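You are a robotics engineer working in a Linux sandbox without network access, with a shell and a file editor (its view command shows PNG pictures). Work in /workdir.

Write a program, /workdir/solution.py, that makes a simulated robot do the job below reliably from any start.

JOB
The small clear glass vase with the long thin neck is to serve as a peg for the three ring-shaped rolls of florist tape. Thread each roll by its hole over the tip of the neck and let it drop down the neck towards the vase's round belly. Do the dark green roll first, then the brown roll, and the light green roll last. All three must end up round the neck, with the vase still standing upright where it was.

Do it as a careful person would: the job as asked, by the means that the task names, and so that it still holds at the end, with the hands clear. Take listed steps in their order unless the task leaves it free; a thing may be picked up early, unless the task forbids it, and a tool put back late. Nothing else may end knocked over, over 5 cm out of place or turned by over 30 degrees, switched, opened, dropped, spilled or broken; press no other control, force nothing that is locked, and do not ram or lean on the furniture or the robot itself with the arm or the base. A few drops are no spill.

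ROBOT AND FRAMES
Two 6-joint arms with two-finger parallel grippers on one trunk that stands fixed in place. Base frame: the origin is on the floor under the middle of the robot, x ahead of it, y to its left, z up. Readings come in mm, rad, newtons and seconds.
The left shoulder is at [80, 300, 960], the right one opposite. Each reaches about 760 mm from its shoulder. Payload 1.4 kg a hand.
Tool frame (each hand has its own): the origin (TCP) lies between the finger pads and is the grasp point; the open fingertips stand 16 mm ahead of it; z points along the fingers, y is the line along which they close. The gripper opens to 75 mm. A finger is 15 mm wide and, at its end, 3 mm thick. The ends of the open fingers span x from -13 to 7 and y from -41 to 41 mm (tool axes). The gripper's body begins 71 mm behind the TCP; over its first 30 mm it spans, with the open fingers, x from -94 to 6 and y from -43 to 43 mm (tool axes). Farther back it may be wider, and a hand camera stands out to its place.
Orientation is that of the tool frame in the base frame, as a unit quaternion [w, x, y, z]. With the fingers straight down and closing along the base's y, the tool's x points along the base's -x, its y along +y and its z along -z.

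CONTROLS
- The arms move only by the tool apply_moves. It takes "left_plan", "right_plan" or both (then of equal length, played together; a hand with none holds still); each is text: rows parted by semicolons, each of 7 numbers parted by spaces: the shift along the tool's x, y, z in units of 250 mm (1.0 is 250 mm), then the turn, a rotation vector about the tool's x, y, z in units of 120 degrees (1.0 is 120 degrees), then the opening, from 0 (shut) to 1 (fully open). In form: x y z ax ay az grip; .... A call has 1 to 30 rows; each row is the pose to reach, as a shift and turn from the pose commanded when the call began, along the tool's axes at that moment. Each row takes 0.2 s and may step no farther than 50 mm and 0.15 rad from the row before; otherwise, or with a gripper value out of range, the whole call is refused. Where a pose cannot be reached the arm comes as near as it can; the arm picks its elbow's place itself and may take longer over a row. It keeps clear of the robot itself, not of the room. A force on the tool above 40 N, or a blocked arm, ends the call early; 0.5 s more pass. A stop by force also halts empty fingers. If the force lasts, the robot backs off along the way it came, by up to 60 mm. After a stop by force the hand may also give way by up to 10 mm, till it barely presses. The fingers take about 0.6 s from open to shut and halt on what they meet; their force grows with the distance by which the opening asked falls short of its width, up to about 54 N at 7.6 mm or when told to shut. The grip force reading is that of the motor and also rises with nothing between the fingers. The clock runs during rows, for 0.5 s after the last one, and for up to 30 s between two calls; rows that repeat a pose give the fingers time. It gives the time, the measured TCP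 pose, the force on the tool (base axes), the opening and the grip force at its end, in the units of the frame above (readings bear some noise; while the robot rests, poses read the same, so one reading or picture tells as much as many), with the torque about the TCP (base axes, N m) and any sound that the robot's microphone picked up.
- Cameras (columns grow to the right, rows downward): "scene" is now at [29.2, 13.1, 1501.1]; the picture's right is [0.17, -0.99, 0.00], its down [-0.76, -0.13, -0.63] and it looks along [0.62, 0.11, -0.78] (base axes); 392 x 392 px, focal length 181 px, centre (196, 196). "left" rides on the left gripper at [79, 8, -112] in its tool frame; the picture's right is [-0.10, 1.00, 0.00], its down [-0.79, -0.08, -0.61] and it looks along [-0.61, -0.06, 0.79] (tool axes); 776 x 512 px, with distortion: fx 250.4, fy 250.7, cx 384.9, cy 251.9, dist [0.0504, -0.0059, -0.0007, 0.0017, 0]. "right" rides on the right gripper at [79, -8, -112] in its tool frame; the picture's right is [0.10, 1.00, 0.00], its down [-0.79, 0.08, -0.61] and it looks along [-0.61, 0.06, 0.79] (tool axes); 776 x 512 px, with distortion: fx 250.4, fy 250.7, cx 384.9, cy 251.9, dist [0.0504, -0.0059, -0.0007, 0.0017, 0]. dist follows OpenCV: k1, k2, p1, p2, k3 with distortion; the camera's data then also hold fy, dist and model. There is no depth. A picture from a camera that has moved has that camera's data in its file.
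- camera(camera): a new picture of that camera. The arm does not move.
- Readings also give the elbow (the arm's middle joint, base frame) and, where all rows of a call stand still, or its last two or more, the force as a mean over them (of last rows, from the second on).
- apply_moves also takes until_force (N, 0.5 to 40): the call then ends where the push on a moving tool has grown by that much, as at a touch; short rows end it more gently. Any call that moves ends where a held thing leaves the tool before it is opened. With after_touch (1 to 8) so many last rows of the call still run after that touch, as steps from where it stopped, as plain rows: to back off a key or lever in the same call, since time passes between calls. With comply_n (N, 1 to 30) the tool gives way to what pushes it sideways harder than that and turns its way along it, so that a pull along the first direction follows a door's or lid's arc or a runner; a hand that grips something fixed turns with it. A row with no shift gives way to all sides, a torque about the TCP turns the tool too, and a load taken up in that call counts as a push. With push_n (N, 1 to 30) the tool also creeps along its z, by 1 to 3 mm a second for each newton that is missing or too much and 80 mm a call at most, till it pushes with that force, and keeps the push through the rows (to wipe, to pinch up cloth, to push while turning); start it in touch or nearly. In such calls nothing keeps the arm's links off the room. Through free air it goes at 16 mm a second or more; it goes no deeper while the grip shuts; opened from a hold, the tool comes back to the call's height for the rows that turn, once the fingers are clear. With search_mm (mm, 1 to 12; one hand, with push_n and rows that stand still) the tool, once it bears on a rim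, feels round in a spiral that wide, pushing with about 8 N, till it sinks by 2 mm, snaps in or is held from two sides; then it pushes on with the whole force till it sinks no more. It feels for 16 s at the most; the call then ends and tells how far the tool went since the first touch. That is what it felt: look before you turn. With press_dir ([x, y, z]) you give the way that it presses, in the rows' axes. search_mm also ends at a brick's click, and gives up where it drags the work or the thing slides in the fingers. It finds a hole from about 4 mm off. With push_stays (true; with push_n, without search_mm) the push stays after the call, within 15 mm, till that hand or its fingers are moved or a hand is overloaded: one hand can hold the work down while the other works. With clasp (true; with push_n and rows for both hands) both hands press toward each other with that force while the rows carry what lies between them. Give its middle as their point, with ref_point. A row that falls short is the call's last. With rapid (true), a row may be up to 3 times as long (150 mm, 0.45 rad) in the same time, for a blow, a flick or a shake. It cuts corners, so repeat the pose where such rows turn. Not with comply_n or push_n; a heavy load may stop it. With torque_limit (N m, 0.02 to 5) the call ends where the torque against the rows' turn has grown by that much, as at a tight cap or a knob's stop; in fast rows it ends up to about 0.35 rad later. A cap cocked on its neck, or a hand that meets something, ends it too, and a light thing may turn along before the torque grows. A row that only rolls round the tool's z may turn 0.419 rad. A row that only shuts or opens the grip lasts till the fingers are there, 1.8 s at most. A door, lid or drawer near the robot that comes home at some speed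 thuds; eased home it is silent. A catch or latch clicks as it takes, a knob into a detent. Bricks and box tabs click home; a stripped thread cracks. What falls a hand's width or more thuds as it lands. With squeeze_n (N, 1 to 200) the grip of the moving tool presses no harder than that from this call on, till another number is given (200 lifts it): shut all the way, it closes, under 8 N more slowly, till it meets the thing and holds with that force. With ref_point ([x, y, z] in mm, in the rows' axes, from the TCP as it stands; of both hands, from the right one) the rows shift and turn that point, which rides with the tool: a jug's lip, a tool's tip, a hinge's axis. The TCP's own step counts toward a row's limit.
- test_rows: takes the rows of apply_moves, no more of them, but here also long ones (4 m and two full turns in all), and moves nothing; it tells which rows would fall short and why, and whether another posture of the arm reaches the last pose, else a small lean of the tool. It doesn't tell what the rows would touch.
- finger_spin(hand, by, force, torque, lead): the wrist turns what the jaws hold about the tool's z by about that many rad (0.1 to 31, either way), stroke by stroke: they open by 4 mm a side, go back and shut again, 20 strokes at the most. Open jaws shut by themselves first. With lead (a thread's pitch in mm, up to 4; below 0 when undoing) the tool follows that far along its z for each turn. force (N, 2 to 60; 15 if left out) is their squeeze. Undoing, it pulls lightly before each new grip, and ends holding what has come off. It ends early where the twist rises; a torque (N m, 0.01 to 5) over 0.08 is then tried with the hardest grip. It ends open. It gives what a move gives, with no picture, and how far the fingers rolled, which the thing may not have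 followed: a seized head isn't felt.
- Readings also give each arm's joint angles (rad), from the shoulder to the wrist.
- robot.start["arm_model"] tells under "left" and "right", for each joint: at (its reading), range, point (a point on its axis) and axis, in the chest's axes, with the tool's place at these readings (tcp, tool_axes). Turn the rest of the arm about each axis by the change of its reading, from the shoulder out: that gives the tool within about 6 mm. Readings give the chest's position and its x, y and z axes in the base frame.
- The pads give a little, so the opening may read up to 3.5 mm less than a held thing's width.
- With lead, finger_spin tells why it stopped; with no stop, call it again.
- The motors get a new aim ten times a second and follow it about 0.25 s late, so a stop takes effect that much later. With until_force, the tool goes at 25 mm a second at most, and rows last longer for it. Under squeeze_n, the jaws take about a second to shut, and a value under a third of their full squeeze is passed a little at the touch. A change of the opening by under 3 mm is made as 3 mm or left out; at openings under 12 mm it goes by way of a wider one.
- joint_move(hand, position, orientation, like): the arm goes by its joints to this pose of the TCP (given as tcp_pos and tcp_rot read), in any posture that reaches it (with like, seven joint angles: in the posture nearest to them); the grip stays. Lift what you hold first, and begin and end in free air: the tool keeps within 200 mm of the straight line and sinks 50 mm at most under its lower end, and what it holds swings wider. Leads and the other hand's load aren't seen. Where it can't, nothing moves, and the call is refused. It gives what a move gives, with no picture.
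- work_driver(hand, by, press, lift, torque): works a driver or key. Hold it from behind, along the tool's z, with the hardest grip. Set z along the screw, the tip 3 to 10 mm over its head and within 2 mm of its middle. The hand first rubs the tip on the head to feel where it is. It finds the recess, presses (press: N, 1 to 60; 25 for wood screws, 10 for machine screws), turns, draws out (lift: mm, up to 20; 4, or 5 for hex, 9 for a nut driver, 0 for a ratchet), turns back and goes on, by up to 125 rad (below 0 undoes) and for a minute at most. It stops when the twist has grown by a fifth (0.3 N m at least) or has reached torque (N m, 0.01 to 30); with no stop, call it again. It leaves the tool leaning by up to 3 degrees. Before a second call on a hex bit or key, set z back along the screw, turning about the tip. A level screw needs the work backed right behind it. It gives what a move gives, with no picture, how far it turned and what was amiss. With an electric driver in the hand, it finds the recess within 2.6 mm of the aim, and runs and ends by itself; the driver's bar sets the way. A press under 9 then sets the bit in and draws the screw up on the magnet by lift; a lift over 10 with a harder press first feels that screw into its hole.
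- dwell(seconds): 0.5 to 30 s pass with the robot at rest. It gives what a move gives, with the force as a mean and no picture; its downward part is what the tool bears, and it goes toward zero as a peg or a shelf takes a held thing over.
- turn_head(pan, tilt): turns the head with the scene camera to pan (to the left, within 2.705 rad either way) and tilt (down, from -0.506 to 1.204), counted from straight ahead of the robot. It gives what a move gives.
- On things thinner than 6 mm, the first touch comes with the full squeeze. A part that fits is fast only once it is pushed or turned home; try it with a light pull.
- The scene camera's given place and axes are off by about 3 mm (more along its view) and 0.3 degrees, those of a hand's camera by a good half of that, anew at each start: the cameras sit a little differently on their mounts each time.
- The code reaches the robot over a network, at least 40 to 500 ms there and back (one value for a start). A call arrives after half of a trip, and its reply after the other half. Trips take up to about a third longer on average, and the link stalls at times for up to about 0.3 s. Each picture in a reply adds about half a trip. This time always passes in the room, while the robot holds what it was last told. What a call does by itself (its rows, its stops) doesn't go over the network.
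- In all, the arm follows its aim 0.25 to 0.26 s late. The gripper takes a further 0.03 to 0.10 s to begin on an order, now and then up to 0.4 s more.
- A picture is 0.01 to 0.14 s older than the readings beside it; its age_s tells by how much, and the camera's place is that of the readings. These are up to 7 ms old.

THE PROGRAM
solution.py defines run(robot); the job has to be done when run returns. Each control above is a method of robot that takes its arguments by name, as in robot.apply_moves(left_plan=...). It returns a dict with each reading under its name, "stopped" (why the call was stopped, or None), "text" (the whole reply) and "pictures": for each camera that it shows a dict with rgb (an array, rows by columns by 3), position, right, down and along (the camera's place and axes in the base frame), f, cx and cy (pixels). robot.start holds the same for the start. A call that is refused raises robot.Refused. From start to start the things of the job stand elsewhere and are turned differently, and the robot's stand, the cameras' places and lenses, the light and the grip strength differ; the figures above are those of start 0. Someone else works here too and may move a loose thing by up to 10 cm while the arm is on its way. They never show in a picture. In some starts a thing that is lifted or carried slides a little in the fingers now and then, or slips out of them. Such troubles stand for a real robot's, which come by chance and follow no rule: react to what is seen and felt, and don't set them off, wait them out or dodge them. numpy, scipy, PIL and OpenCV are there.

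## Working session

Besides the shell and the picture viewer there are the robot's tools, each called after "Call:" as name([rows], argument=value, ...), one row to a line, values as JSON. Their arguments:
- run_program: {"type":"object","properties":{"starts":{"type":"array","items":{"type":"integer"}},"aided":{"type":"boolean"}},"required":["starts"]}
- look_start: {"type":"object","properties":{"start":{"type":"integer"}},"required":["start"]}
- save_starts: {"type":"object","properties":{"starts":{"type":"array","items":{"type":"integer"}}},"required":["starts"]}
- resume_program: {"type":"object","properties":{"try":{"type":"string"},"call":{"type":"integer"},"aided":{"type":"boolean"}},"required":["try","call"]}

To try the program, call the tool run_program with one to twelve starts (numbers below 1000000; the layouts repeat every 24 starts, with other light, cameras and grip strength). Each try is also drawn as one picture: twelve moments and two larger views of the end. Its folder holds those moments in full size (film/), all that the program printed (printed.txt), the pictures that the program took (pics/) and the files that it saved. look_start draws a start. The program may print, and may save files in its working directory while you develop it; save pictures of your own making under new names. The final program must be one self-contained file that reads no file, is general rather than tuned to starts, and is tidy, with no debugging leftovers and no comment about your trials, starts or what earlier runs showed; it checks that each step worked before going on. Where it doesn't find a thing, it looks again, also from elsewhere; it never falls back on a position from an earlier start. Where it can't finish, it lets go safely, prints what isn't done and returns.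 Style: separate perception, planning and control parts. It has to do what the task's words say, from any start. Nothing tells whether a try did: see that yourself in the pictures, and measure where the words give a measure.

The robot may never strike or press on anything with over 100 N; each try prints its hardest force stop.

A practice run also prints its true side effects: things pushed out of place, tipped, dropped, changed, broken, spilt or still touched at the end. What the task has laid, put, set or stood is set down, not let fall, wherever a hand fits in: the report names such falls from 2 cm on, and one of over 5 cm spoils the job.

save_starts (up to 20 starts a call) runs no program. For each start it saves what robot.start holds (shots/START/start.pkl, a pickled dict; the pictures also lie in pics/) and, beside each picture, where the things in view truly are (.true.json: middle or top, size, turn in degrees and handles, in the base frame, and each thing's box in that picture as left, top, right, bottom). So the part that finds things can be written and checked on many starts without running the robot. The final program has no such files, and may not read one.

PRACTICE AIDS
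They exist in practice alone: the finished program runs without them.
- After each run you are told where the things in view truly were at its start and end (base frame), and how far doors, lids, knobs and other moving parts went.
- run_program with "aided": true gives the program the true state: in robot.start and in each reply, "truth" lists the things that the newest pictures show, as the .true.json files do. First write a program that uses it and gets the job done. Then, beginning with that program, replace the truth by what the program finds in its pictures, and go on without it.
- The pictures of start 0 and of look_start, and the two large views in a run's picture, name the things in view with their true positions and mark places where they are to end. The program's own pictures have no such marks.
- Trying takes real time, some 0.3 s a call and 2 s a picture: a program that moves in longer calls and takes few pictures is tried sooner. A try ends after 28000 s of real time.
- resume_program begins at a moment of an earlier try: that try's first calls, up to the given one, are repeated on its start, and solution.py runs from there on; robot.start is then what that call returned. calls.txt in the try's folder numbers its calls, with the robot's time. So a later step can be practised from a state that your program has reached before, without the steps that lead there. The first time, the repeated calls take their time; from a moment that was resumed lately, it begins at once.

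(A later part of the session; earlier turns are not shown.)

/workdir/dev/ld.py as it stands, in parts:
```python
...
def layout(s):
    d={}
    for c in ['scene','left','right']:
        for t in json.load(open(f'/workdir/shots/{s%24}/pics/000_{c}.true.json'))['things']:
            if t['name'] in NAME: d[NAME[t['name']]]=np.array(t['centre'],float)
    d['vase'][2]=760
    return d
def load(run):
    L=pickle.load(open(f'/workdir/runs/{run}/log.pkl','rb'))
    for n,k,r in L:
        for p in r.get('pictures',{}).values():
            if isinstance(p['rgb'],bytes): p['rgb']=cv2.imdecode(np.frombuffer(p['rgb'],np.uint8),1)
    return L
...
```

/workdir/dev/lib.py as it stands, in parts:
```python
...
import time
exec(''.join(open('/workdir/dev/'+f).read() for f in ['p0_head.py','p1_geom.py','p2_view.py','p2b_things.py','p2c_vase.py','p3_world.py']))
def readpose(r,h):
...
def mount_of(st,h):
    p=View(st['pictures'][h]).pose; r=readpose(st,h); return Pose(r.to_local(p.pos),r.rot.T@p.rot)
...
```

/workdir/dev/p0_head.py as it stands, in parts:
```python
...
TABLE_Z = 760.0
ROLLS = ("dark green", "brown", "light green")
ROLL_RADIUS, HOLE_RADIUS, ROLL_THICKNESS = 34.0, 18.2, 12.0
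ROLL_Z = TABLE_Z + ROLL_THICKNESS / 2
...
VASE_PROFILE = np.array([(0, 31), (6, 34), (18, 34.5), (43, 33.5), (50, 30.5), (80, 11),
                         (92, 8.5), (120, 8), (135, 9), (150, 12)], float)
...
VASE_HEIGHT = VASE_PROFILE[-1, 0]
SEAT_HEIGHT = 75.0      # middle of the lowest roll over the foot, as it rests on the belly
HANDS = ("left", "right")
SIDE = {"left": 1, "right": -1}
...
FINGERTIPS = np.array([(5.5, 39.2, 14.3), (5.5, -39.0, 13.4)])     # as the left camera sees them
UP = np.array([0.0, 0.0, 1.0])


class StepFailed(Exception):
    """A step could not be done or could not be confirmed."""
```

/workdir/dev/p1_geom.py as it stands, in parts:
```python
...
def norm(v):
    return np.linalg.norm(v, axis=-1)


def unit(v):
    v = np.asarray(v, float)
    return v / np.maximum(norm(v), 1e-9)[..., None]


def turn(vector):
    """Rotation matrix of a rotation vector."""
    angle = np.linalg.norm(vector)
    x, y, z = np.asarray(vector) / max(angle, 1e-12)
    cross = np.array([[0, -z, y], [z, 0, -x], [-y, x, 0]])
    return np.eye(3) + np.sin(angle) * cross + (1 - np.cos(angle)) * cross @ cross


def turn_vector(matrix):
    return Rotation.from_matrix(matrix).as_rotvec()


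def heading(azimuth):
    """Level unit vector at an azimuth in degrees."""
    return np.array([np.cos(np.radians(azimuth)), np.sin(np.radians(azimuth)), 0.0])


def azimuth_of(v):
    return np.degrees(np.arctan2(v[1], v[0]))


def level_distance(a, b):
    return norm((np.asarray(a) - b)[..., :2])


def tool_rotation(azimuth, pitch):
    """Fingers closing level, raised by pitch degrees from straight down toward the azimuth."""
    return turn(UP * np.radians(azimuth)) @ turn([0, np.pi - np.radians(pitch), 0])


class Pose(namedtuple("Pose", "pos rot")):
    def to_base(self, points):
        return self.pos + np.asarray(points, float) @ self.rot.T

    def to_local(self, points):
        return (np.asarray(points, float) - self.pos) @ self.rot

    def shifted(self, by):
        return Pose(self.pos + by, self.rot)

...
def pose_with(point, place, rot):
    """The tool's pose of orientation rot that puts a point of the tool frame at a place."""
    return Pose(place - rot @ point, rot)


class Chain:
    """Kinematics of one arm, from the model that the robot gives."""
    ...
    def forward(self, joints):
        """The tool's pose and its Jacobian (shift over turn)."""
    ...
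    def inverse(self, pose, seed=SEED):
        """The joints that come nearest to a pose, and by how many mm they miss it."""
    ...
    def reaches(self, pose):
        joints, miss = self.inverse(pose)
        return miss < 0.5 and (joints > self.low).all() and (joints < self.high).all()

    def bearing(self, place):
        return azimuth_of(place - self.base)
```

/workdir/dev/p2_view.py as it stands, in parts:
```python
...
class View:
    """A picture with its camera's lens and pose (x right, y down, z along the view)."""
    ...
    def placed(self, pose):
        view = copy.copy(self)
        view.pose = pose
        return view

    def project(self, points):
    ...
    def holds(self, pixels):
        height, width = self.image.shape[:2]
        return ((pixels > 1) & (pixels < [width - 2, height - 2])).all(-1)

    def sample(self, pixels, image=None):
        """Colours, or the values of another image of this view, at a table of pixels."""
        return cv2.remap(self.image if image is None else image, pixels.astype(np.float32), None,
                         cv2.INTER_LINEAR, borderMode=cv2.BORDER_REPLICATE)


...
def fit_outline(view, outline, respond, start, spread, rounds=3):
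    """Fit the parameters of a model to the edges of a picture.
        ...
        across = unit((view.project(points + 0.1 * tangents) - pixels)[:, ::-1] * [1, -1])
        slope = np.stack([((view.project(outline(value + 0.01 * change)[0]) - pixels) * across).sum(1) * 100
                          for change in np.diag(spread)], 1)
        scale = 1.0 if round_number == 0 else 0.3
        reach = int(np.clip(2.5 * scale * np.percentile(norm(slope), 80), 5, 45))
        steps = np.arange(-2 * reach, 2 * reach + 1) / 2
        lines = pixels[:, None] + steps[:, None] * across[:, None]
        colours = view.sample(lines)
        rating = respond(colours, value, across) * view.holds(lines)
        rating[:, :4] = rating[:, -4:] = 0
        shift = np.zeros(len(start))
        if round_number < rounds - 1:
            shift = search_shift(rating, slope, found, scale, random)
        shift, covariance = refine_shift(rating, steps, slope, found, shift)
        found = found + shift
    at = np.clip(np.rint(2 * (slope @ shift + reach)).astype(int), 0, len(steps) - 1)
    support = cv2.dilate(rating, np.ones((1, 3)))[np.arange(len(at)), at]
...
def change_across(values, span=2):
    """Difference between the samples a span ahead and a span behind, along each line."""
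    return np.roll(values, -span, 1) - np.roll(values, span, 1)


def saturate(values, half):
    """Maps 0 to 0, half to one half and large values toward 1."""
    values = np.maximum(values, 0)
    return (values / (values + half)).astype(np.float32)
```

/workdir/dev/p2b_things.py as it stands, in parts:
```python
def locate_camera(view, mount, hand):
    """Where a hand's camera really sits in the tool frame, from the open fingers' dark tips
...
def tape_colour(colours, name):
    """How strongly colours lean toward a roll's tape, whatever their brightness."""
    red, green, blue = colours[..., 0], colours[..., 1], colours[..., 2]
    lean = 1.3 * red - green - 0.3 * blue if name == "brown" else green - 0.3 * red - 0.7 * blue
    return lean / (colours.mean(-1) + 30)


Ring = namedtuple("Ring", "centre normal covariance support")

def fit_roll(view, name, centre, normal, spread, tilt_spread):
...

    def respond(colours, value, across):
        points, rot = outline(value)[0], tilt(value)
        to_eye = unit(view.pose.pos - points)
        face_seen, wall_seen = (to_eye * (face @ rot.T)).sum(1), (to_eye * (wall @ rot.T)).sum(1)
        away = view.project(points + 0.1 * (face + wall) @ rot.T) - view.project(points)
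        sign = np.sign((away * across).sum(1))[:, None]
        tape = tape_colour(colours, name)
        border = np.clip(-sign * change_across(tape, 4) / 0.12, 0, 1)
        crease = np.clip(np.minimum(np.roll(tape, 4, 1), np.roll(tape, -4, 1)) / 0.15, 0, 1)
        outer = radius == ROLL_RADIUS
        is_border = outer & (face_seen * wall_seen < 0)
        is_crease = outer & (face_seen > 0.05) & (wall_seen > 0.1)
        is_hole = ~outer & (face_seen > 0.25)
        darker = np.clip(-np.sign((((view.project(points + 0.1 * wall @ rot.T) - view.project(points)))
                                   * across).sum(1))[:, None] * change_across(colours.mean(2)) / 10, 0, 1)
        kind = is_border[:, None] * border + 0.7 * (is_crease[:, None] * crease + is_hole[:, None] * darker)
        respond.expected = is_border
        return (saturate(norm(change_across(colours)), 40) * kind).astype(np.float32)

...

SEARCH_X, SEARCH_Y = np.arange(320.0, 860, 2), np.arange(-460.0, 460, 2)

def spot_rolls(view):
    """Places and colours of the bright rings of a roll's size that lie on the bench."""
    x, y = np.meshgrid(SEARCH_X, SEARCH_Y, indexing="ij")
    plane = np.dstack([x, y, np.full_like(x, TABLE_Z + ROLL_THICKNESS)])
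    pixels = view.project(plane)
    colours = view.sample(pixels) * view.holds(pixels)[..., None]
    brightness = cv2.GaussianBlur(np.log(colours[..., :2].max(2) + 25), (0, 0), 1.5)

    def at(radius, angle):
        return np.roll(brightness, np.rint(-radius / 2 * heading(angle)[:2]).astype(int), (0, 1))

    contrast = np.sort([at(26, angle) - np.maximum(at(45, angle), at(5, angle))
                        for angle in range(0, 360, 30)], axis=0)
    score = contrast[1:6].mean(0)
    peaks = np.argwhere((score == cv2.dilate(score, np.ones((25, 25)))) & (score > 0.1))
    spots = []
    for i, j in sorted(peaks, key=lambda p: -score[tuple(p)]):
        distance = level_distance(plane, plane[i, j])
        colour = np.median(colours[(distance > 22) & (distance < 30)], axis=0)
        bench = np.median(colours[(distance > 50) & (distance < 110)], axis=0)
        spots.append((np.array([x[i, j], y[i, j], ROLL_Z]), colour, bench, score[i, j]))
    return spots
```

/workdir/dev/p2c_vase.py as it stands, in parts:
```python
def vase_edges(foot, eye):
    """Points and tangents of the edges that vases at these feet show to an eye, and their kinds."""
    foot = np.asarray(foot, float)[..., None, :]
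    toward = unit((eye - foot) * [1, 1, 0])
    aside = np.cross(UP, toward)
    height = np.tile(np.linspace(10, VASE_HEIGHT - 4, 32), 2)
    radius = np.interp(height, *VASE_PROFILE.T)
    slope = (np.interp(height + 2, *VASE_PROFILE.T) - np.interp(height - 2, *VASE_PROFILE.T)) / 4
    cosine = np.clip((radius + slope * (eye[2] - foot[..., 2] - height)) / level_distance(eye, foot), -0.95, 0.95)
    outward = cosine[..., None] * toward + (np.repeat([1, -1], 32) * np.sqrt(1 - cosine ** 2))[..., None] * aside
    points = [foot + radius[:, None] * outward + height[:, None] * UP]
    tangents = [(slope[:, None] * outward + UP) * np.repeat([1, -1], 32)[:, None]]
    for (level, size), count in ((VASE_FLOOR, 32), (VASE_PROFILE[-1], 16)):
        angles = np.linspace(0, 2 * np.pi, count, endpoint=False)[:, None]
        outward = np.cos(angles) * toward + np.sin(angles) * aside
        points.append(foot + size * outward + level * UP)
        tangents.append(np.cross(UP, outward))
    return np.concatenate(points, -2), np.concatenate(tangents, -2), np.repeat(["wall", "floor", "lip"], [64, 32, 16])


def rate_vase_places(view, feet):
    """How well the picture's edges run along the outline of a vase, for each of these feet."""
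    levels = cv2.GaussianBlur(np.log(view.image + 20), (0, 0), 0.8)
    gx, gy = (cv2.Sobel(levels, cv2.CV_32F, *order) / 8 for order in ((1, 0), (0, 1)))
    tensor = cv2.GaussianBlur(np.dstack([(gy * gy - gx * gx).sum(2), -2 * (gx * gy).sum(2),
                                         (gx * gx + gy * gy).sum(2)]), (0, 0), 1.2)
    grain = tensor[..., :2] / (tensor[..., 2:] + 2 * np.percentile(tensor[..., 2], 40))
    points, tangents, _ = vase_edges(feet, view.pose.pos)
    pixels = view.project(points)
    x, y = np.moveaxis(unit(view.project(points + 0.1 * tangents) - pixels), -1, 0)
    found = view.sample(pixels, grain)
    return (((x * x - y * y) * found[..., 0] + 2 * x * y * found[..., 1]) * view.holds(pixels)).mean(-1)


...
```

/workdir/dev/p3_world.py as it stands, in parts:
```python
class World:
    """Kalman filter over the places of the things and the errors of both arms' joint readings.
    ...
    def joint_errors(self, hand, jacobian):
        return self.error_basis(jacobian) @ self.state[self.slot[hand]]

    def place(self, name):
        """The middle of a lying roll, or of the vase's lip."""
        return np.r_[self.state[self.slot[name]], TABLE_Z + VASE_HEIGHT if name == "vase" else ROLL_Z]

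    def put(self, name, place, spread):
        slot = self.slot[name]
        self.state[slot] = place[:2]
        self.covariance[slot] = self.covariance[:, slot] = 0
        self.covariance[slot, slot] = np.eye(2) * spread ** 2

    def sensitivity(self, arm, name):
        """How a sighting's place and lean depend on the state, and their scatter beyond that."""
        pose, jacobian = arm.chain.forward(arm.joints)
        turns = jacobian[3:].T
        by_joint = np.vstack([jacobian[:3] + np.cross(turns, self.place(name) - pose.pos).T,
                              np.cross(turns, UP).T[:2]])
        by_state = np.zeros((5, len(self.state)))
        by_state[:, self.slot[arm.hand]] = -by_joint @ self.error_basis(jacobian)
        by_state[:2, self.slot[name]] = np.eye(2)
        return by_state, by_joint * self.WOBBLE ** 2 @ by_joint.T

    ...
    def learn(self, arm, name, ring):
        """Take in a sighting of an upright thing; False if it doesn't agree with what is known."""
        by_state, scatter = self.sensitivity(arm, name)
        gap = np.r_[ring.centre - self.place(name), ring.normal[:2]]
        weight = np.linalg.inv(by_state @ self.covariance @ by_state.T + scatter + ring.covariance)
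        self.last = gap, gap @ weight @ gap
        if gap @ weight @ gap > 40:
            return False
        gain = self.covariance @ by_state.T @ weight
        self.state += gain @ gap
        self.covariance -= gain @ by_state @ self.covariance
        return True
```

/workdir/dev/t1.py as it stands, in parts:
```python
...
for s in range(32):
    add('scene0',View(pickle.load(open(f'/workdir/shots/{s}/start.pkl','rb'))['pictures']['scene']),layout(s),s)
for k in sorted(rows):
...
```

```bash
cd /workdir/dev; python3 - <<'E'
s=open('p0_head.py').read()
s=s.replace('UP = np.array([0.0, 0.0, 1.0])\n','''LOWEST_TIP = np.array([5.0, 0.0, 15.0])     # between the fingertips' lower corners
# Balls (x, y, z, radius) that cover the left gripper and its camera.
GRIPPER = np.array([(x, side * y, z, radius) for side in (1, -1) for x, y, z, radius in
                    [(4, 39, 13, 3), (-10, 39, 13, 3), (2, 40, -3, 5), (0, 44, -22, 8), (-4, 50, -48, 13),
                     (-44, 45, -70, 25), (-44, 15, -140, 50)]] + [(79, 8, -112, 16)], float)
UP = np.array([0.0, 0.0, 1.0])
''')
open('p0_head.py','w').write(s)

s=open('p2b_things.py').read()
a=s.index('Ring = namedtuple'); b=s.index('SEARCH_X, SEARCH_Y')
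new='''Sighting = namedtuple("Sighting", "centre normal covariance support")


def leaning(normal, lean):
    """The turn that tips a nearly upright normal toward x and y by the two angles of lean."""
    return turn(np.cross(normal, [*lean, 0]))


def sighting_of(fit, view, normal, support):
    """A fitted centre and lean, with the doubt that a distance judged from a size leaves."""
    sight_line = np.r_[fit.value[:3] - view.pose.pos, 0, 0]
    return Sighting(fit.value[:3], leaning(normal, fit.value[3:]) @ normal,
                    fit.covariance + np.outer(sight_line, sight_line) * 0.01 ** 2, support)


def roll_edges(normal, to_eye):
    """Edges of a roll round its centre: points, tangents, the way off the tape, and their kinds."""
    toward = unit(to_eye - (to_eye @ normal) * normal)
    aside = np.cross(normal, toward)
    angles = np.linspace(0, 2 * np.pi, 60, endpoint=False)[:, None]
    outward = np.cos(angles) * toward + np.sin(angles) * aside
    along, edges = np.cross(normal, outward), []
    for face in (normal, -normal):
        rim = ROLL_RADIUS * outward + ROLL_THICKNESS / 2 * face
        hole = HOLE_RADIUS * outward + ROLL_THICKNESS / 2 * face
        face_seen, wall_seen = unit(to_eye - rim) @ face, (unit(to_eye - rim) * outward).sum(1)
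        for kind, shown, points, away in [("border", face_seen * wall_seen < 0, rim, outward + face),
                                          ("crease", (face_seen > 0.05) & (wall_seen > 0.1), rim, outward),
                                          ("hole", face_seen > 0.25, hole, -outward)]:
            edges += [(*edge, kind) for edge in zip(points[shown], along[shown], away[shown])]
    cosine = ROLL_RADIUS / (to_eye @ toward)
    if cosine < 0.5:
        for side in (1, -1):
            flank = cosine * toward + side * np.sqrt(1 - cosine ** 2) * aside
            edges += [(ROLL_RADIUS * flank + level * normal, normal, flank, "border") for level in range(-4, 5)]
    return [np.array(column) for column in zip(*edges)]


def fit_roll(view, name, centre, normal, spread, lean_spread):
    """The pose of a roll near an expected one; spreads in mm and rad."""
    points, tangents, away, kinds = roll_edges(normal, view.pose.pos - centre)
    away = view.project(centre + points + 0.1 * away) - view.project(centre + points)

    def outline(value):
        rot = leaning(normal, value[3:])
        return value[:3] + points @ rot.T, tangents @ rot.T

    def respond(colours, across):
        sign = np.sign((away * across).sum(1))[:, None]
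        tape = tape_colour(colours, name)
        likeness = {"border": -sign * change_across(tape, 4) / 0.12,
                    "crease": np.minimum(np.roll(tape, 4, 1), np.roll(tape, -4, 1)) / 0.15,
                    "hole": -sign * change_across(colours.mean(2)) / 10}
        fitting = sum((kinds == kind)[:, None] * np.clip(value, 0, 1) for kind, value in likeness.items())
        return saturate(norm(change_across(colours)), 40) * fitting * np.where(kinds == "border", 1, 0.7)[:, None]

    fit = fit_outline(view, outline, respond, [*centre, 0, 0], [*np.broadcast_to(spread, 3), lean_spread, lean_spread])
    return sighting_of(fit, view, normal, fit.support[kinds == "border"].mean())


'''
s=s[:a]+new+s[b:]
a=s.index('    peaks = np.argwhere')
s=s[:a]+'''    spots = []
    for i, j in np.argwhere((score == cv2.dilate(score, np.ones((25, 25)))) & (score > 0.4)):
        distance = level_distance(plane, plane[i, j])
        red, green, blue = np.median(colours[(distance > 22) & (distance < 30)], axis=0)
        bench = np.median(colours[(distance > 50) & (distance < 110), 1])
        hue = np.degrees(np.arctan2(np.sqrt(3) * (green - blue), 2 * red - green - blue))
        spots.append(Spot(np.array([x[i, j], y[i, j], ROLL_Z]), hue, green / max(bench, 1), score[i, j]))
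    return spots


def name_rolls(spots, names):
    """The places of the named rolls among the spots. Two greens are told apart by their lightness,
    so neither is named unless both are seen."""
    spots = sorted(spots, key=lambda spot: -spot.score)
    browns = [spot for spot in spots if 5 < spot.hue < 48]
    wanted = [name for name in names if name != "brown"]
    greens = sorted([spot for spot in spots if 55 < spot.hue < 140][:len(wanted)], key=lambda spot: spot.lightness)
    places = {name: spot.place for name, spot in zip(wanted, greens) if len(greens) == len(wanted)}
    if browns and "brown" in names:
        places["brown"] = browns[0].place
    return places


'''
s=s.replace('SEARCH_X, SEARCH_Y = np','Spot = namedtuple("Spot", "place hue lightness score")\nSEARCH_X, SEARCH_Y = np')
open('p2b_things.py','w').write(s)

s=open('p2_view.py').read()
s=s.replace('rating = respond(colours, value, across) * view.holds(lines)','rating = (respond(colours, across) * view.holds(lines)).astype(np.float32)')
s=s.replace('''respond(colours,
    parameters) rates''','''respond(colours,
    across) rates''')
s=s.replace('return (values / (values + half)).astype(np.float32)','return values / (values + half)')
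open('p2_view.py','w').write(s)

s=open('p2c_vase.py').read()
a=s.index('def rate_vase_places')
s=s[:a].replace(', np.repeat(["wall", "floor", "lip"], [64, 32, 16])','').replace(', and their kinds','')+'''def grain_along(view, points, tangents):
    """For each outline, how well the picture's edges run along its visible points (-1 to 1)."""
    levels = cv2.GaussianBlur(np.log(view.image + 20), (0, 0), 0.8)
    gx, gy = (cv2.Sobel(levels, cv2.CV_32F, *order) for order in ((1, 0), (0, 1)))
    tensor = cv2.GaussianBlur(np.dstack([(gy * gy - gx * gx).sum(2), -2 * (gx * gy).sum(2),
                                         (gx * gx + gy * gy).sum(2)]), (0, 0), 1.2)
    grain = tensor[..., :2] / (tensor[..., 2:] + 2 * np.percentile(tensor[..., 2], 40) + 1e-9)
    pixels = view.project(points)
    x, y = np.moveaxis(unit(view.project(points + 0.1 * tangents) - pixels), -1, 0)
    found, shown = view.sample(pixels, grain), view.holds(pixels)
    agreement = (x * x - y * y) * found[..., 0] + 2 * x * y * found[..., 1]
    return (agreement * shown).sum(-1) / np.maximum(shown.sum(-1), 40)


def spot_vase(views):
    """The place of the lip of the upright vase whose outline suits these views best."""
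    x, y = np.meshgrid(np.arange(480.0, 870, 3), np.arange(-300.0, 330, 3), indexing="ij")
    feet = np.stack([x.ravel(), y.ravel(), np.full(x.size, TABLE_Z)], 1)
    score = 0
    for view in views:
        rating = grain_along(view, *vase_edges(feet, view.pose.pos)).reshape(x.shape)
        score = score + cv2.GaussianBlur(cv2.dilate(rating, np.ones((3, 3))), (0, 0), 0.7)
    return feet[score.argmax()] + VASE_HEIGHT * UP


def fit_vase(view, lip, spread, lean_spread):
    """The pose of the vase's lip near an expected place; spreads in mm and rad."""
    points, tangents = vase_edges(lip - VASE_HEIGHT * UP, view.pose.pos)

    def outline(value):
        return value[:3] + (points - lip) @ leaning(UP, value[3:]).T, tangents

    def respond(colours, _across):
        return saturate(norm(change_across(np.log(colours + 20))), 0.15)

    fit = fit_outline(view, outline, respond, [*lip, 0, 0], [*np.broadcast_to(spread, 3), lean_spread, lean_spread])
    return sighting_of(fit, view, UP, grain_along(view, outline(fit.value)[0][None], tangents)[0])


'''
open('p2c_vase.py','w').write(s)

s=open('p3_world.py').read()
s=s.replace('ring','sighting').replace("        self.last = gap, gap @ weight @ gap\n","").replace('duSighting','during')
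open('p3_world.py','w').write(s)
E
cat > p3b_plan.py <<'E'
# ------------------------------------------------------------------------------------------------
# Planning
# ------------------------------------------------------------------------------------------------

TRAVEL_Z = TABLE_Z + VASE_HEIGHT + 70
GRASP_PITCH = 50.0      # any flatter and the camera under the gripper would touch the bench
MOST_TILT = 30.0        # of a roll as it passes the lip, degrees
HOVER = 30.0            # of a roll's centre over the lip


def ahead_of(rot):
    """The level direction in which the fingers point."""
    return unit(rot[:, 2] * [1, 1, 0])


def posture(hand, place, azimuth, pitch):
    """A pose given for the left hand, mirrored for the right one."""
    return Pose(np.array(place, float) * [1, SIDE[hand], 1], tool_rotation(azimuth * SIDE[hand], pitch))


def parking_pose(hand):
    """Out of the way of the other arm and of the scene camera, with the fingers before a wall."""
    return posture(hand, (340, 500, 1020), 40, 66)


def survey_poses(hand):
    return [posture(hand, (410, 150, 970), -30, 16), posture(hand, (470, 130, 960), -30, 32)]


def raised(chain, pose):
    """The pose at travelling height, drawn back as far as the reach demands."""
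    high = pose.shifted(max(TRAVEL_Z - pose.pos[2], 0) * UP)
    for back in range(0, 200, 10):
        if chain.reaches(high.shifted(-back * ahead_of(pose.rot))):
            return high.shifted(-back * ahead_of(pose.rot))
    return high


def clearance(hand, poses, obstacles):
    """The least gap between a gripper and obstacles, which are given as (top centre, radius)."""
    points = np.array([pose.to_base(GRIPPER[:, :3] * [1, SIDE[hand], 1]) for pose in poses])
    return min((np.maximum(level_distance(points, top) - radius, points[..., 2] - top[2]) - GRIPPER[:, 3]).min()
               for top, radius in obstacles)


Grasp = namedtuple("Grasp", "high low grip")


def grasp_at(place, rot):
    """The fingers slide in from behind a lying roll, until it is between their tips."""
    ahead = ahead_of(rot)
    grip = pose_with(LOWEST_TIP, place + 2 * ahead - 4.5 * UP, rot)
    return Grasp(grip.shifted(75 * UP - 40 * ahead), grip.shifted(13 * UP - 28 * ahead), grip)


def plan_grasp(chain, hand, place, obstacles):
    """The tool's orientation for gripping a roll at a place, or None if there is none."""
    for margin in (8, 2):
        for pitch in (GRASP_PITCH, 44, 36, 26):
            for swing in sorted(range(-60, 61, 10), key=abs):
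                rot = tool_rotation(chain.bearing(place) + swing, pitch)
                grasp = grasp_at(place, rot)
                poses = [*grasp, raised(chain, grasp.grip)] if chain.reaches(grasp.grip) else []
                if poses and clearance(hand, poses, obstacles) > margin and all(map(chain.reaches, poses)):
                    return rot
    return None


Held = namedtuple("Held", "centre normal")      # a roll in the tool frame


def held_after(rot):
    """How a roll sits in the hand that gripped it with this orientation."""
    grip = grasp_at(np.zeros(3), rot).grip
    return Held(grip.to_local(np.zeros(3)), UP @ rot)


def level_pitch(held):
    """The tool's pitch at which a held roll is level."""
    return np.degrees(np.arctan2(-held.normal[0], -held.normal[2]))


def plan_threading(chain, held, lip):
    """The orientation that takes a held roll over the lip, and the roll's tilt in degrees.

    The arm reaches the farther the flatter its fingers point, so the roll is tilted as little as
    the reach allows."""
    for tilt in np.arange(0, MOST_TILT + 1, 2):
        rot = tool_rotation(chain.bearing(lip), level_pitch(held) + tilt)
        spare = 5 * ahead_of(rot)
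        places = [lip + HOVER * (rot @ held.normal), lip, lip - 65 * UP]
        if all(chain.reaches(pose_with(held.centre, place + spare, rot)) for place in places):
            return rot, tilt
    return None, np.inf


def plan_view(chain, mount, lip, azimuths, lane=None):
    """A pose from which a hand's camera sees the whole vase, beside the lane of the other hand."""
    for distance in (260, 285, 310, 340, 380):
        for azimuth in azimuths:
            rot = tool_rotation(azimuth, 47)
            pose = pose_with(mount.pos, lip - distance * heading(azimuth) + 75 * UP, rot)
            points = pose.to_base(GRIPPER[:, :3])
            beside = lane is None or (abs((points - lip) @ np.cross(UP, lane)) - GRIPPER[:, 3]).min() > 92
            if beside and chain.reaches(pose):
                return pose
    raise StepFailed("no place from which to see the vase")


def plan_relay(chains, giver, taker, obstacles):
    """A free place where one hand can lay a roll down for the other, and the giver's orientation."""
    places = [np.array([x, y * SIDE[taker], ROLL_Z]) for x in range(440, 581, 20) for y in range(-80, 141, 20)]
    room = [min(level_distance(place, top) - radius for top, radius in obstacles) for place in places]
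    for index in np.argsort([abs(place[0] - 500) / 10 - min(gap, 120) for place, gap in zip(places, room)]):
        if room[index] > ROLL_RADIUS + 15 and plan_grasp(chains[taker], taker, places[index], obstacles) is not None:
            rot = plan_grasp(chains[giver], giver, places[index], obstacles)
            if rot is not None:
                return places[index], rot
    raise StepFailed("no free place to pass the roll on")


E
cat > p4_arm.py <<'E'
# ------------------------------------------------------------------------------------------------
# Control
# ------------------------------------------------------------------------------------------------

class Arm:
    """Moves one arm to true poses, allowing for its joints' friction and their reading errors."""

    PLAY = np.array([3.5, 12, 11, 8, 5, 5]) / 1000      # how far a joint trails its command, rad
    SQUEEZE = 30.0

    def __init__(self, robot, hand, world):
        self.robot, self.hand, self.world = robot, hand, world
        self.chain = Chain(robot.start, hand)
        self.take_readings(robot.start)
        self.command = self.joints.copy()
        self.droop = np.zeros(6)
        self.opening = 1.0
        picture = View(robot.start["pictures"][hand]).pose
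        read = self.chain.forward(self.joints)[0]
        self.mount = Pose(read.to_local(picture.pos), read.rot.T @ picture.rot)

    def take_readings(self, reply):
        w, x, y, z = reply[self.hand + "_tcp_rot"]
        read = Pose(np.array(reply[self.hand + "_tcp_pos"], float), Rotation.from_quat([x, y, z, w]).as_matrix())
        self.joints = self.chain.inverse(read, np.array(reply[self.hand + "_joint angles"])[Chain.JOINTS])[0]
        self.width = reply[self.hand + "_grip_width"]

    def errors(self, joints):
        return self.world.joint_errors(self.hand, self.chain.forward(joints)[1])

    def reading_for(self, true_joints):
        true_joints = np.clip(true_joints, self.chain.low - 0.02, self.chain.high + 0.02)
        return true_joints - self.errors(true_joints)

    @property
    def true_joints(self):
        return self.joints + self.errors(self.joints)

    @property
    def pose(self):
        return self.chain.forward(self.true_joints)[0]

    @property
    def camera_pose(self):
        pose = self.pose
        return Pose(pose.to_base(self.mount.pos), pose.rot @ self.mount.rot)

    @property
    def grips_roll(self):
        return self.opening == 0 and abs(self.width - 2 * ROLL_RADIUS + 1.5) < 5

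    def look(self):
        """A new picture of the hand's camera, placed where the camera is believed to be."""
        return View(self.robot.camera(camera=self.hand)["pictures"][self.hand]).placed(self.camera_pose)

    def travel(self, pose):
        """Swing to a pose by the joints, through free air."""
        goal = self.reading_for(self.chain.inverse(pose)[0])
        rows = int(abs(goal - self.joints).max() / 0.08) + 1
        if abs(goal - self.joints).max() > 0.02:
            self.follow(np.linspace(self.joints, goal, rows + 1)[1:])

    def move(self, *poses, step=30.0):
        """Go through the poses in straight lines, step mm a row."""
        joints, last, path = self.true_joints, self.pose, []
        for pose in poses:
            rows = int(max(norm(pose.pos - last.pos) / step, norm(turn_vector(pose.rot @ last.rot.T)) / 0.08)) + 1
            for share in np.arange(1, rows + 1) / rows:
                joints = self.chain.inverse(last.toward(pose, share), joints)[0]
                path.append(self.reading_for(joints))
            last = pose
        self.follow(path)

    def settle(self, pose, step=8.0):
        """Go to a pose and trim the command until the readings say that the tool is there."""
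        for _ in range(3):
            self.move(pose, step=step)
            if norm(self.pose.pos - pose.pos) < 0.8:
                break

    def follow(self, path):
        """Lead each joint along a path of readings by as much as it trails."""
        commands, lead, before = [], self.command - self.joints - self.droop, self.joints
        for joints in path:
            lead = np.where(abs(joints - before) > 0.0005, np.sign(joints - before) * self.PLAY, lead)
            commands.append(joints + self.droop + lead)
            before = joints
        moved = abs(path[-1] - self.joints) > 0.001
        self.send(commands + commands[-1:])
        self.droop = np.clip(self.droop + 0.5 * moved * np.clip(path[-1] - self.joints, -0.01, 0.01), -0.03, 0.03)

    def set_opening(self, opening):
        self.opening = opening
        self.send([self.command] * 5, squeeze_n=self.SQUEEZE)

    def send(self, commands, **options):
        """Play joint commands as rows of apply_moves."""
        rows = []
        for before, joints in zip([self.command] + commands, commands):
            a, b = self.chain.forward(before)[0], self.chain.forward(joints)[0]
            parts = int(max(norm(b.pos - a.pos) / 46, norm(turn_vector(b.rot @ a.rot.T)) / 0.13)) + 1
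            rows += list(np.linspace(before, joints, parts + 1)[1:])
        for first in range(0, len(rows), 30):
            origin, lines = self.chain.forward(self.command)[0], []
            for joints in rows[first:first + 30]:
                pose = self.chain.forward(joints)[0]
                numbers = [*origin.to_local(pose.pos) / 250,
                           *turn_vector(origin.rot.T @ pose.rot) / np.radians(120), self.opening]
                lines.append(" ".join(f"{number:.6f}" for number in numbers))
            reply = self.robot.apply_moves(**{self.hand + "_plan": "; ".join(lines)}, **options)
            self.take_readings(reply)
            if reply["stopped"] or "out of reach" in reply["text"]:
                self.command, self.droop = self.joints.copy(), np.zeros(6)
                raise StepFailed(f"the {self.hand} arm stopped: {reply['stopped'] or 'out of reach'}")
            self.command = joints


E
sed -i "s/'p3_world.py'\]/'p3_world.py','p3b_plan.py']/" lib.py
cat > t6.py <<'E'
from lib import *
for s in range(24):
    st=pickle.load(open(f'/workdir/shots/{s}/start.pkl','rb')); T=layout(s); C={h:Chain(st,h) for h in HANDS}; lip=T['vase']+150*UP; t=time.time()
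    tilt={h:plan_threading(C[h],held_after(tool_rotation(0,50)),lip)[1] for h in HANDS}; out=[]
    for k in ROLLS:
        ob=[(lip,35)]+[(T[o]+6*UP,34) for o in ROLLS[ROLLS.index(k)+1:]]
        for h in HANDS:
            r=plan_grasp(C[h],h,T[k],ob)
            out.append('   --  ' if r is None else '%3d/%3d'%(round(level_pitch(held_after(r))),round(azimuth_of(r[:,2])-C[h].bearing(T[k]))))
        out.append('|')
    th=min(HANDS,key=lambda h:level_distance(C[h].base,lip)); w=[h for h in HANDS if h!=th][0]; b=C[th].bearing(lip)
    p=plan_view(C[w],mount_of(st,w),lip,[b-SIDE[w]*d for d in range(85,44,-5)],heading(b))
    print('%2d'%s,'%4.0f %4.0f'%(tilt['left'],tilt['right']),*out,th,round(azimuth_of(p.rot[:,2])-b),round(level_distance(p.pos,lip)),round(time.time()-t,1))
E
python3 t6.py
```

```text
 0   10    6  50/-20  50/  0 |  50/  0  50/  0 |  50/  0  50/  0 | right -85 125 0.1
 1    0   12  50/  0  50/  0 |  50/  0  50/  0 |  50/  0    --   | left 80 125 0.8
 2    6    6  50/  0  50/  0 |  50/  0  50/  0 |  50/  0  50/  0 | left 85 124 0.1
 3   10    0    --    50/  0 |  50/  0  50/  0 |  50/  0  50/  0 | right -85 124 0.8
 4   12   24    --    50/  0 |  50/  0  50/  0 |  50/  0  50/  0 | left 70 149 0.9
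 5    4    4    --    50/  0 |  50/  0  50/  0 |  50/  0  50/  0 | left 85 124 0.7
 6    0  inf  50/ 10  50/  0 |  50/  0  50/  0 |  50/  0  50/  0 | left 65 149 0.2
 7  inf   16    --    50/  0 |  50/  0  50/  0 |  50/  0  50/  0 | right -65 175 1.0
 8   28   16  50/  0  50/  0 |  50/  0  50/  0 |  50/  0    --   | right -70 149 0.9
 9    0    2  50/  0  50/  0 |  50/  0  50/  0 |  50/  0  50/  0 | left 85 124 0.1
10   12  inf  50/  0  50/  0 |  50/  0  50/  0 |  50/  0    --   | left 60 204 1.0
11   28    6    --    50/  0 |  50/  0  50/  0 |  50/  0  50/  0 | right -70 150 0.9
12   16    8  50/  0  50/  0 |  50/  0  50/  0 |  50/  0  50/  0 | right -80 150 0.2
13  inf   12    --    50/  0 |  50/  0  50/  0 |  50/  0  50/  0 | right -70 175 0.9
14   12  inf    --    50/  0 |  50/  0  50/  0 |  50/  0  50/  0 | left 65 174 0.9
15    0    6  50/ 20  50/  0 |  50/  0  50/  0 |  50/  0  50/  0 | left 85 124 0.1
16    0    0  50/  0  50/  0 |  50/  0  50/  0 |  50/  0  50/  0 | right -85 125 0.1
17  inf   12  50/  0  50/  0 |  50/  0  50/  0 |  50/  0  50/  0 | right -65 150 0.2
18   18    0    --    50/  0 |  50/  0  50/  0 |  50/  0  50/  0 | right -80 150 0.9
19   20  inf    --    50/  0 |  50/  0  50/  0 |  50/  0  50/  0 | left 65 174 1.0
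20   26   20  50/  0  50/  0 |  50/  0  50/  0 |  50/  0  50/  0 | right -70 149 0.2
21   14    0  50/  0  50/  0 |  50/  0  50/  0 |  50/  0    --   | right -80 124 0.8
22   18    4  50/  0  50/  0 |  50/  0  50/  0 |  50/  0  50/  0 | right -80 149 0.2
23    6   18  50/  0  50/  0 |  50/  0  50/  0 |  50/  0    --   | left 80 149 0.8
```

```bash
cd /workdir/dev; cat > p5_task.py <<'E'
# ------------------------------------------------------------------------------------------------
# The job
# ------------------------------------------------------------------------------------------------

class Job:
    ATTEMPTS = 8
    ROLL_SUPPORT, VASE_SUPPORT = 0.25, 0.3      # the least support of a fit that is believed

    def __init__(self, robot):
        self.robot = robot
        self.world = World()
        self.arms = {hand: Arm(robot, hand, self.world) for hand in HANDS}
        self.chains = {hand: arm.chain for hand, arm in self.arms.items()}
        self.threaded = []
        self.on_bench = []
        self.vase_known = False
        self.picked_at = None

    def other(self, arm):
        return self.arms["left" if arm.hand == "right" else "right"]

    def park(self, *arms):
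        for arm in arms:
            if arm.pose.pos[2] < TRAVEL_Z - 30:
                arm.move(raised(arm.chain, arm.pose))
            arm.travel(parking_pose(arm.hand))

    def obstacles(self, without):
        rolls = [(self.world.place(name) + ROLL_THICKNESS / 2 * UP, ROLL_RADIUS)
                 for name in self.on_bench if name != without]
        return rolls + [(self.world.place("vase"), VASE_PROFILE[:, 1].max() + 3)]

    # Looking

    def locate_cameras(self):
        for arm in self.arms.values():
            self.park(arm)
            arm.set_opening(1.0)
            for swing in (0, 12, -12):
                arm.travel(posture(arm.hand, (340, 500, 1020), 40 + swing, 66))
                mount = locate_camera(arm.look(), arm.mount, arm.hand)
                if mount is not None:
                    arm.mount = mount
                    break

    def bench_views(self):
        """Views of the bench, from the head and then from the hands, for as long as more are asked for."""
        for pan in (0.0, 0.4, -0.4):
            self.robot.turn_head(pan=pan, tilt=0.85)
            yield View(self.robot.camera(camera="scene")["pictures"]["scene"])
        for arm in self.arms.values():
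            for pose in survey_poses(arm.hand):
                arm.travel(pose)
                view = arm.look()
                self.park(arm)
                yield view

    def find_rolls(self, needed):
        """Find the rolls that lie on the bench; tells whether the needed ones are among them."""
        names, spots = [name for name in ROLLS if name not in self.threaded], []
        for view in self.bench_views():
            for spot in spot_rolls(view):
                on_vase = self.vase_known and lines_up_with_vase(view, spot.place, self.world.place("vase"))
                if not on_vase and all(level_distance(spot.place, known.place) > 45 for known in spots):
                    spots.append(spot)
            places = name_rolls(spots, names)
            if all(name in places for name in needed):
                break
        for name, place in places.items():
            self.world.put(name, place, 6.0)
        self.on_bench = list(places)
        return all(name in places for name in needed)

    def sight(self, arm, name, view=None):
        """Where an arm's camera sees a lying roll or the vase's lip, if it is about where it should
        be. The sighting also corrects the arm's readings."""
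        view = (view or arm.look()).placed(arm.camera_pose)
        place, spread = self.world.place(name), self.world.spread(arm, name)
        spreads = np.hypot(spread[:3], 3), np.hypot(spread[3:].max(), 0.02)
        if name == "vase":
            seen, least = fit_vase(view, place, *spreads), self.VASE_SUPPORT
        else:
            seen, least = fit_roll(view, name, place, UP, *spreads), self.ROLL_SUPPORT
        if seen.support < least or not self.world.learn(arm, name, seen):
            return None
        return arm.camera_pose.to_base(view.pose.to_local(seen.centre))

    def confirm(self, arm, name):
        place = self.sight(arm, name)
        if place is None:
            self.vase_known &= name != "vase"
            raise StepFailed(f"the {name}{'' if name == 'vase' else ' roll'} isn't where it was")
        return place

    def survey(self):
        """Calibrate both arms on the rolls, and find the vase in the same pictures."""
        views = []
        for arm in self.arms.values():
            for pose in survey_poses(arm.hand):
                arm.travel(pose)
                view = arm.look()
                for name in sorted(self.on_bench, key=lambda name: norm(view.project(self.world.place(name)) - (388, 100))):
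                    self.sight(arm, name, view)
            views.append(view.placed(arm.camera_pose))
            self.park(arm)
        self.world.put("vase", spot_vase(views), 6.0)
        for arm in self.arms.values():
            arm.travel(self.viewing_pose(arm))
            try:
                self.confirm(arm, "vase")
            finally:
                self.park(arm)
        self.vase_known = True

    def viewing_pose(self, arm, lane=None):
        """Where an arm looks at the vase, from its own side of the lane in which the other one works."""
        lip = self.world.place("vase")
        azimuth = self.other(arm).chain.bearing(lip) if lane is None else azimuth_of(lane)
        return plan_view(arm.chain, arm.mount, lip, azimuth - SIDE[arm.hand] * np.arange(85, 39, -5), lane)

    def held_roll(self, arm, name, held, view=None):
        """How a roll sits in the hand now; held is how it sat before."""
        if not arm.grips_roll:
            raise StepFailed(f"the {name} roll isn't in the hand")
        pose = arm.pose
        seen = fit_roll(view or arm.look(), name, pose.to_base(held.centre), pose.rot @ held.normal, 3.0, 0.08)
        if seen.support < self.ROLL_SUPPORT:
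            raise StepFailed(f"the {name} roll doesn't sit in the hand as it should")
        return Held(pose.to_local(seen.centre), seen.normal @ pose.rot)

    def is_on_neck(self, arm, name):
        """Whether an arm that looks at the vase sees a roll round its neck, on top of the earlier ones."""
        view = arm.look()
        lip = self.sight(arm, "vase", view)
        if lip is None:
            return False
        seat = lip + (SEAT_HEIGHT + ROLLS.index(name) * ROLL_THICKNESS - VASE_HEIGHT) * UP
        seen = fit_roll(view.placed(arm.camera_pose), name, seat, UP, 4.0, 0.12)
        return seen.support > self.ROLL_SUPPORT and level_distance(seen.centre, lip) < HOLE_RADIUS

    # Handling

    def pick(self, arm, name, rot):
        """Grip a roll across its diameter and lift it; gives how it sits in the hand."""
        grasp = grasp_at(self.world.place(name), rot)
        arm.travel(raised(arm.chain, grasp.high))
        arm.move(grasp.high)
        grasp = grasp_at(self.confirm(arm, name), rot)
        for _ in range(3):
            arm.settle(grasp.low, step=20.0)
            grasp = grasp_at(self.confirm(arm, name), rot)
            if norm(arm.pose.pos - grasp.low.pos) < 2.5:
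                break
        arm.settle(grasp.grip)
        arm.set_opening(0.0)
        if not arm.grips_roll:
            raise StepFailed(f"the fingers missed the {name} roll")
        self.picked_at = self.world.place(name), rot
        self.on_bench.remove(name)
        arm.move(arm.pose.shifted(25 * UP), step=12.0)
        arm.move(raised(arm.chain, arm.pose))
        return self.held_roll(arm, name, held_after(rot))

    def lay_down(self, arm, place, rot):
        grasp = grasp_at(place, rot)
        arm.travel(raised(arm.chain, grasp.grip))
        arm.move(grasp.grip.shifted(20 * UP))
        arm.settle(grasp.grip.shifted(-1.0 * UP))
        arm.set_opening(1.0)
        arm.move(grasp.low, grasp.high, step=15.0)

    def thread(self, arm, name, held):
        """Take a held roll over the lip and down the neck, let it drop and see that it is there."""
        watcher, lip = self.other(arm), self.world.place("vase")
        lane = heading(arm.chain.bearing(lip))
        waiting = pose_with(held.centre, lip - 115 * lane + 45 * UP, tool_rotation(azimuth_of(lane), 46))
        arm.travel(raised(arm.chain, waiting))
        arm.move(waiting)
        watcher.travel(self.viewing_pose(watcher, lane))
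        watched_lip = self.confirm(watcher, "vase")
        lip = self.confirm(arm, "vase")
        held = self.held_roll(arm, name, held)
        rot, tilt = plan_threading(arm.chain, held, lip)
        if rot is None:
            raise StepFailed("the vase is out of reach")
        axis = rot @ held.normal
        release = SEAT_HEIGHT + len(self.threaded) * ROLL_THICKNESS + 16 - VASE_HEIGHT
        arm.move(pose_with(held.centre, lip + HOVER * axis - 40 * lane + 10 * UP, rot))
        for station in (HOVER * axis, 15 * axis, -8 * axis * [0.3, 0.3, 1], release * UP):
            for _ in range(4):
                arm.settle(pose_with(held.centre, lip + station, rot))
                held, offset = self.offset_from_lip(arm, name, held, lip, watched_lip)
                lip = arm.pose.to_base(held.centre) - offset
                if level_distance(offset, station) < 2.0:
                    break
        arm.set_opening(1.0)
        arm.move(arm.pose.shifted(8 * UP - 25 * lane), arm.pose.shifted(30 * UP - 90 * lane), step=12.0)
        if not self.is_on_neck(watcher, name):
            raise StepFailed(f"the {name} roll isn't seen round the neck")
        self.threaded.append(name)

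    def offset_from_lip(self, arm, name, held, lip, watched_lip):
        """How a held roll sits in the hand, and where its centre is from the vase's lip."""
        view, side_view = arm.look(), self.other(arm).look()
        held = self.held_roll(arm, name, held, view)
        centre, normal = arm.pose.to_base(held.centre), arm.pose.rot @ held.normal
        own = fit_vase(view, lip, 3.0, 0.01)
        side = fit_roll(side_view, name, watched_lip + centre - lip, normal, 4.0, 0.03)
        again = fit_vase(side_view, watched_lip, 2.0, 0.01)
        estimates = [(centre - lip, np.eye(3) * 4.0 ** 2)]
        if own.support > self.VASE_SUPPORT:
            estimates.append((centre - own.centre, own.covariance[:3, :3] + np.eye(3) * 0.7 ** 2))
        if side.support > self.ROLL_SUPPORT:
            estimates.append((side.centre - watched_lip, side.covariance[:3, :3] + again.covariance[:3, :3] + np.eye(3) * 0.7 ** 2))
        weights = [np.linalg.inv(covariance) for _, covariance in estimates]
        return held, np.linalg.solve(sum(weights), sum(weight @ value for weight, (value, _) in zip(weights, estimates)))

    # Order of work

    def choose_hand(self, name):
        """The arm that picks a roll, its orientation, and whether it has to pass the roll on."""
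        lip, options = self.world.place("vase"), []
        best = min(self.arms.values(), key=lambda arm: level_distance(arm.chain.base, lip))
        least = plan_threading(best.chain, held_after(tool_rotation(0, GRASP_PITCH)), lip)[1]
        for arm in (best, self.other(best)):
            rot = plan_grasp(arm.chain, arm.hand, self.world.place(name), self.obstacles(name))
            if rot is not None:
                tilt = plan_threading(arm.chain, held_after(rot), lip)[1]
                options.append((tilt > max(least + 4, 14), tilt, arm, rot))
        if not options:
            raise StepFailed(f"the {name} roll is out of reach")
        pass_on, _, arm, rot = min(options, key=lambda option: option[:2])
        return arm, rot, best if pass_on else None

    def attempt(self, name):
        if not self.find_rolls([name] if self.vase_known else ROLLS[ROLLS.index(name):]):
            raise StepFailed(f"the {name} roll isn't to be seen")
        if not self.vase_known:
            self.survey()
        arm, rot, taker = self.choose_hand(name)
        held = self.pick(arm, name, rot)
        if taker is None:
            self.thread(arm, name, held)
        else:
            self.lay_down(arm, *plan_relay(self.chains, arm.hand, taker.hand, self.obstacles(name)))
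        self.park(self.other(arm), arm)

    def recover(self):
        for arm in self.arms.values():
            if arm.grips_roll:
                self.lay_down(arm, *self.picked_at)
            arm.set_opening(1.0)
            self.park(arm)

    def do(self):
        self.locate_cameras()
        for name in ROLLS:
            for _ in range(self.ATTEMPTS):
                try:
                    self.attempt(name)
                except StepFailed as reason:
                    print(f"Starting over with the {name} roll: {reason}.")
                    raise
                    self.recover()
                if name in self.threaded:
                    break


def lines_up_with_vase(view, place, lip):
    """Whether a ring that seems to lie at a place on the bench would be round the vase's neck."""
    share = (SEAT_HEIGHT + ROLL_THICKNESS / 2) / (view.pose.pos[2] - ROLL_Z)
    return level_distance(place + share * (view.pose.pos - place), lip) < 25


def run(robot):
    Job(robot).do()
E
cat > devlog.py <<'E'

import pickle as _pickle, sys as _sys
np.set_printoptions(precision=1,suppress=True,linewidth=220)
_NAME={'dark green florist tape':'dark green','florist tape':'brown','light green florist tape':'light green','bud vase':'vase'}
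class _D: L=None; truth={}; clock=0; fits=[]; out=[]; job=None
def _p(*a): _D.out.append(' '.join(['%.1f'%_D.clock]+[str(x) for x in a]))
class _Logged:
    def __init__(s,r): s._r=r; s.log=[('start',{},r.start)]; s.start=r.start; s.Refused=r.Refused
    def __getattr__(s,n):
        f=getattr(s._r,n)
        def g(**k):
            r=f(**k); s.log.append((n,k,r)); _D.clock=r.get('clock',_D.clock)
            if n=='camera':
                r['pictures'][k['camera']]['idx']=len(s.log)-1
                for t in r.get('truth',[]):
                    if t['name'] in _NAME: _D.truth[_NAME[t['name']]]=np.array(t['centre'],float)
            if r.get('stopped'): _p('STOPPED',r['stopped'])
            return r
        return g
_vi=View.__init__
def _vinit(s,p): _vi(s,p); s.idx=p.get('idx')
View.__init__=_vinit
def _wrapfit(f,isroll):
    def g(view,*a):
        r=f(view,*a); name=a[0] if isroll else 'vase'; exp=a[1] if isroll else a[0]; who=_sys._getframe(1).f_code.co_name
        t=_D.truth.get(name); t=None if t is None else t+(0 if isroll else 75*UP); cam=_D.L.log[view.idx][1]['camera']
        _D.fits.append(dict(idx=view.idx,pose=tuple(view.pose),name=name,args=a,res=tuple(r),truth=t,who=who,cam=cam,alltruth=dict(_D.truth)))
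        _p('  fit',len(_D.fits)-1,who,cam,name,'sup %.2f'%r.support,'d',r.centre-exp,'n',np.degrees(r.normal[:2]),'err',None if t is None else r.centre-t)
        return r
    return g
fit_roll=_wrapfit(fit_roll,True); fit_vase=_wrapfit(fit_vase,False)
def _wrap(cls,n,show):
    f=getattr(cls,n)
    def g(s,*a,**k):
        r=f(s,*a,**k); m=show(s,a,r)
        if m is not None: _p(n,*m)
        return r
    setattr(cls,n,g)
def _rel(a):
    T=_D.truth
    return T[a[1]]-T['vase']-75*UP if a[1] in T and 'vase' in T else None
_wrap(Arm,'settle',lambda s,a,r:(s.hand,'miss',s.pose.pos-a[0].pos,np.degrees(turn_vector(s.pose.rot@a[0].rot.T)),'F',_D.L.log[-1][2][s.hand+'_wrist_force'],'call',len(_D.L.log)-1))
_wrap(Arm,'set_opening',lambda s,a,r:(s.hand,a,s.width,'call',len(_D.L.log)-1))
_wrap(Job,'offset_from_lip',lambda s,a,r:(r[1],'true',_rel(a)))
_wrap(Job,'held_roll',lambda s,a,r:(r.centre,'pitch %.1f'%level_pitch(r)))
_wrap(Job,'choose_hand',lambda s,a,r:(a[0],r[0].hand,round(level_pitch(held_after(r[1]))),r[2] and r[2].hand))
_wrap(Job,'find_rolls',lambda s,a,r:(r,*[(n,s.world.place(n)[:2]) for n in s.on_bench]))
_wrap(World,'learn',lambda s,a,r:None if r else ('REJECTED',a[1]))
_print=print
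def print(*a): _p(*a); _print('%.0f'%_D.clock,*a)
_run=run
def run(robot):
    L=_D.L=_Logged(robot); _D.fits=[]; _D.out=[]; _D.truth={}
    try: _run(L)
    finally:
        open('trace.txt','w').write('\n'.join(_D.out)+'\n')
        for n,k,r in L.log:
            for p in r.get('pictures',{}).values():
                if isinstance(p['rgb'],np.ndarray): p['rgb']=cv2.imencode('.png',p['rgb'])[1].tobytes()
        _pickle.dump(L.log,open('log.pkl','wb')); _pickle.dump(_D.fits,open('fits.pkl','wb'))
E
cat > build.sh <<'E'
#!/bin/sh
cd /workdir/dev
cat p0_head.py p1_geom.py p2_view.py p2b_things.py p2c_vase.py p3_world.py p3b_plan.py p4_arm.py p5_task.py > ../solution.py
[ "$1" = final ] || cat devlog.py >> ../solution.py
python3 -c "import ast;ast.parse(open('/workdir/solution.py').read())"
E
chmod +x build.sh; ./build.sh; grep -n "sighting" p3_world.py
```

```text
35:        """How a sighting's place and lean depend on the state, and their scatter beyond that."""
50:    def learn(self, arm, name, sighting):
51:        """Take in a sighting of an upright thing; False if it doesn't agree with what is known."""
53:        gap = np.r_[sighting.centre - self.place(name), sighting.normal[:2]]
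54:        weight = np.linalg.inv(by_state @ self.covariance @ by_state.T + scatter + sighting.covariance)
```

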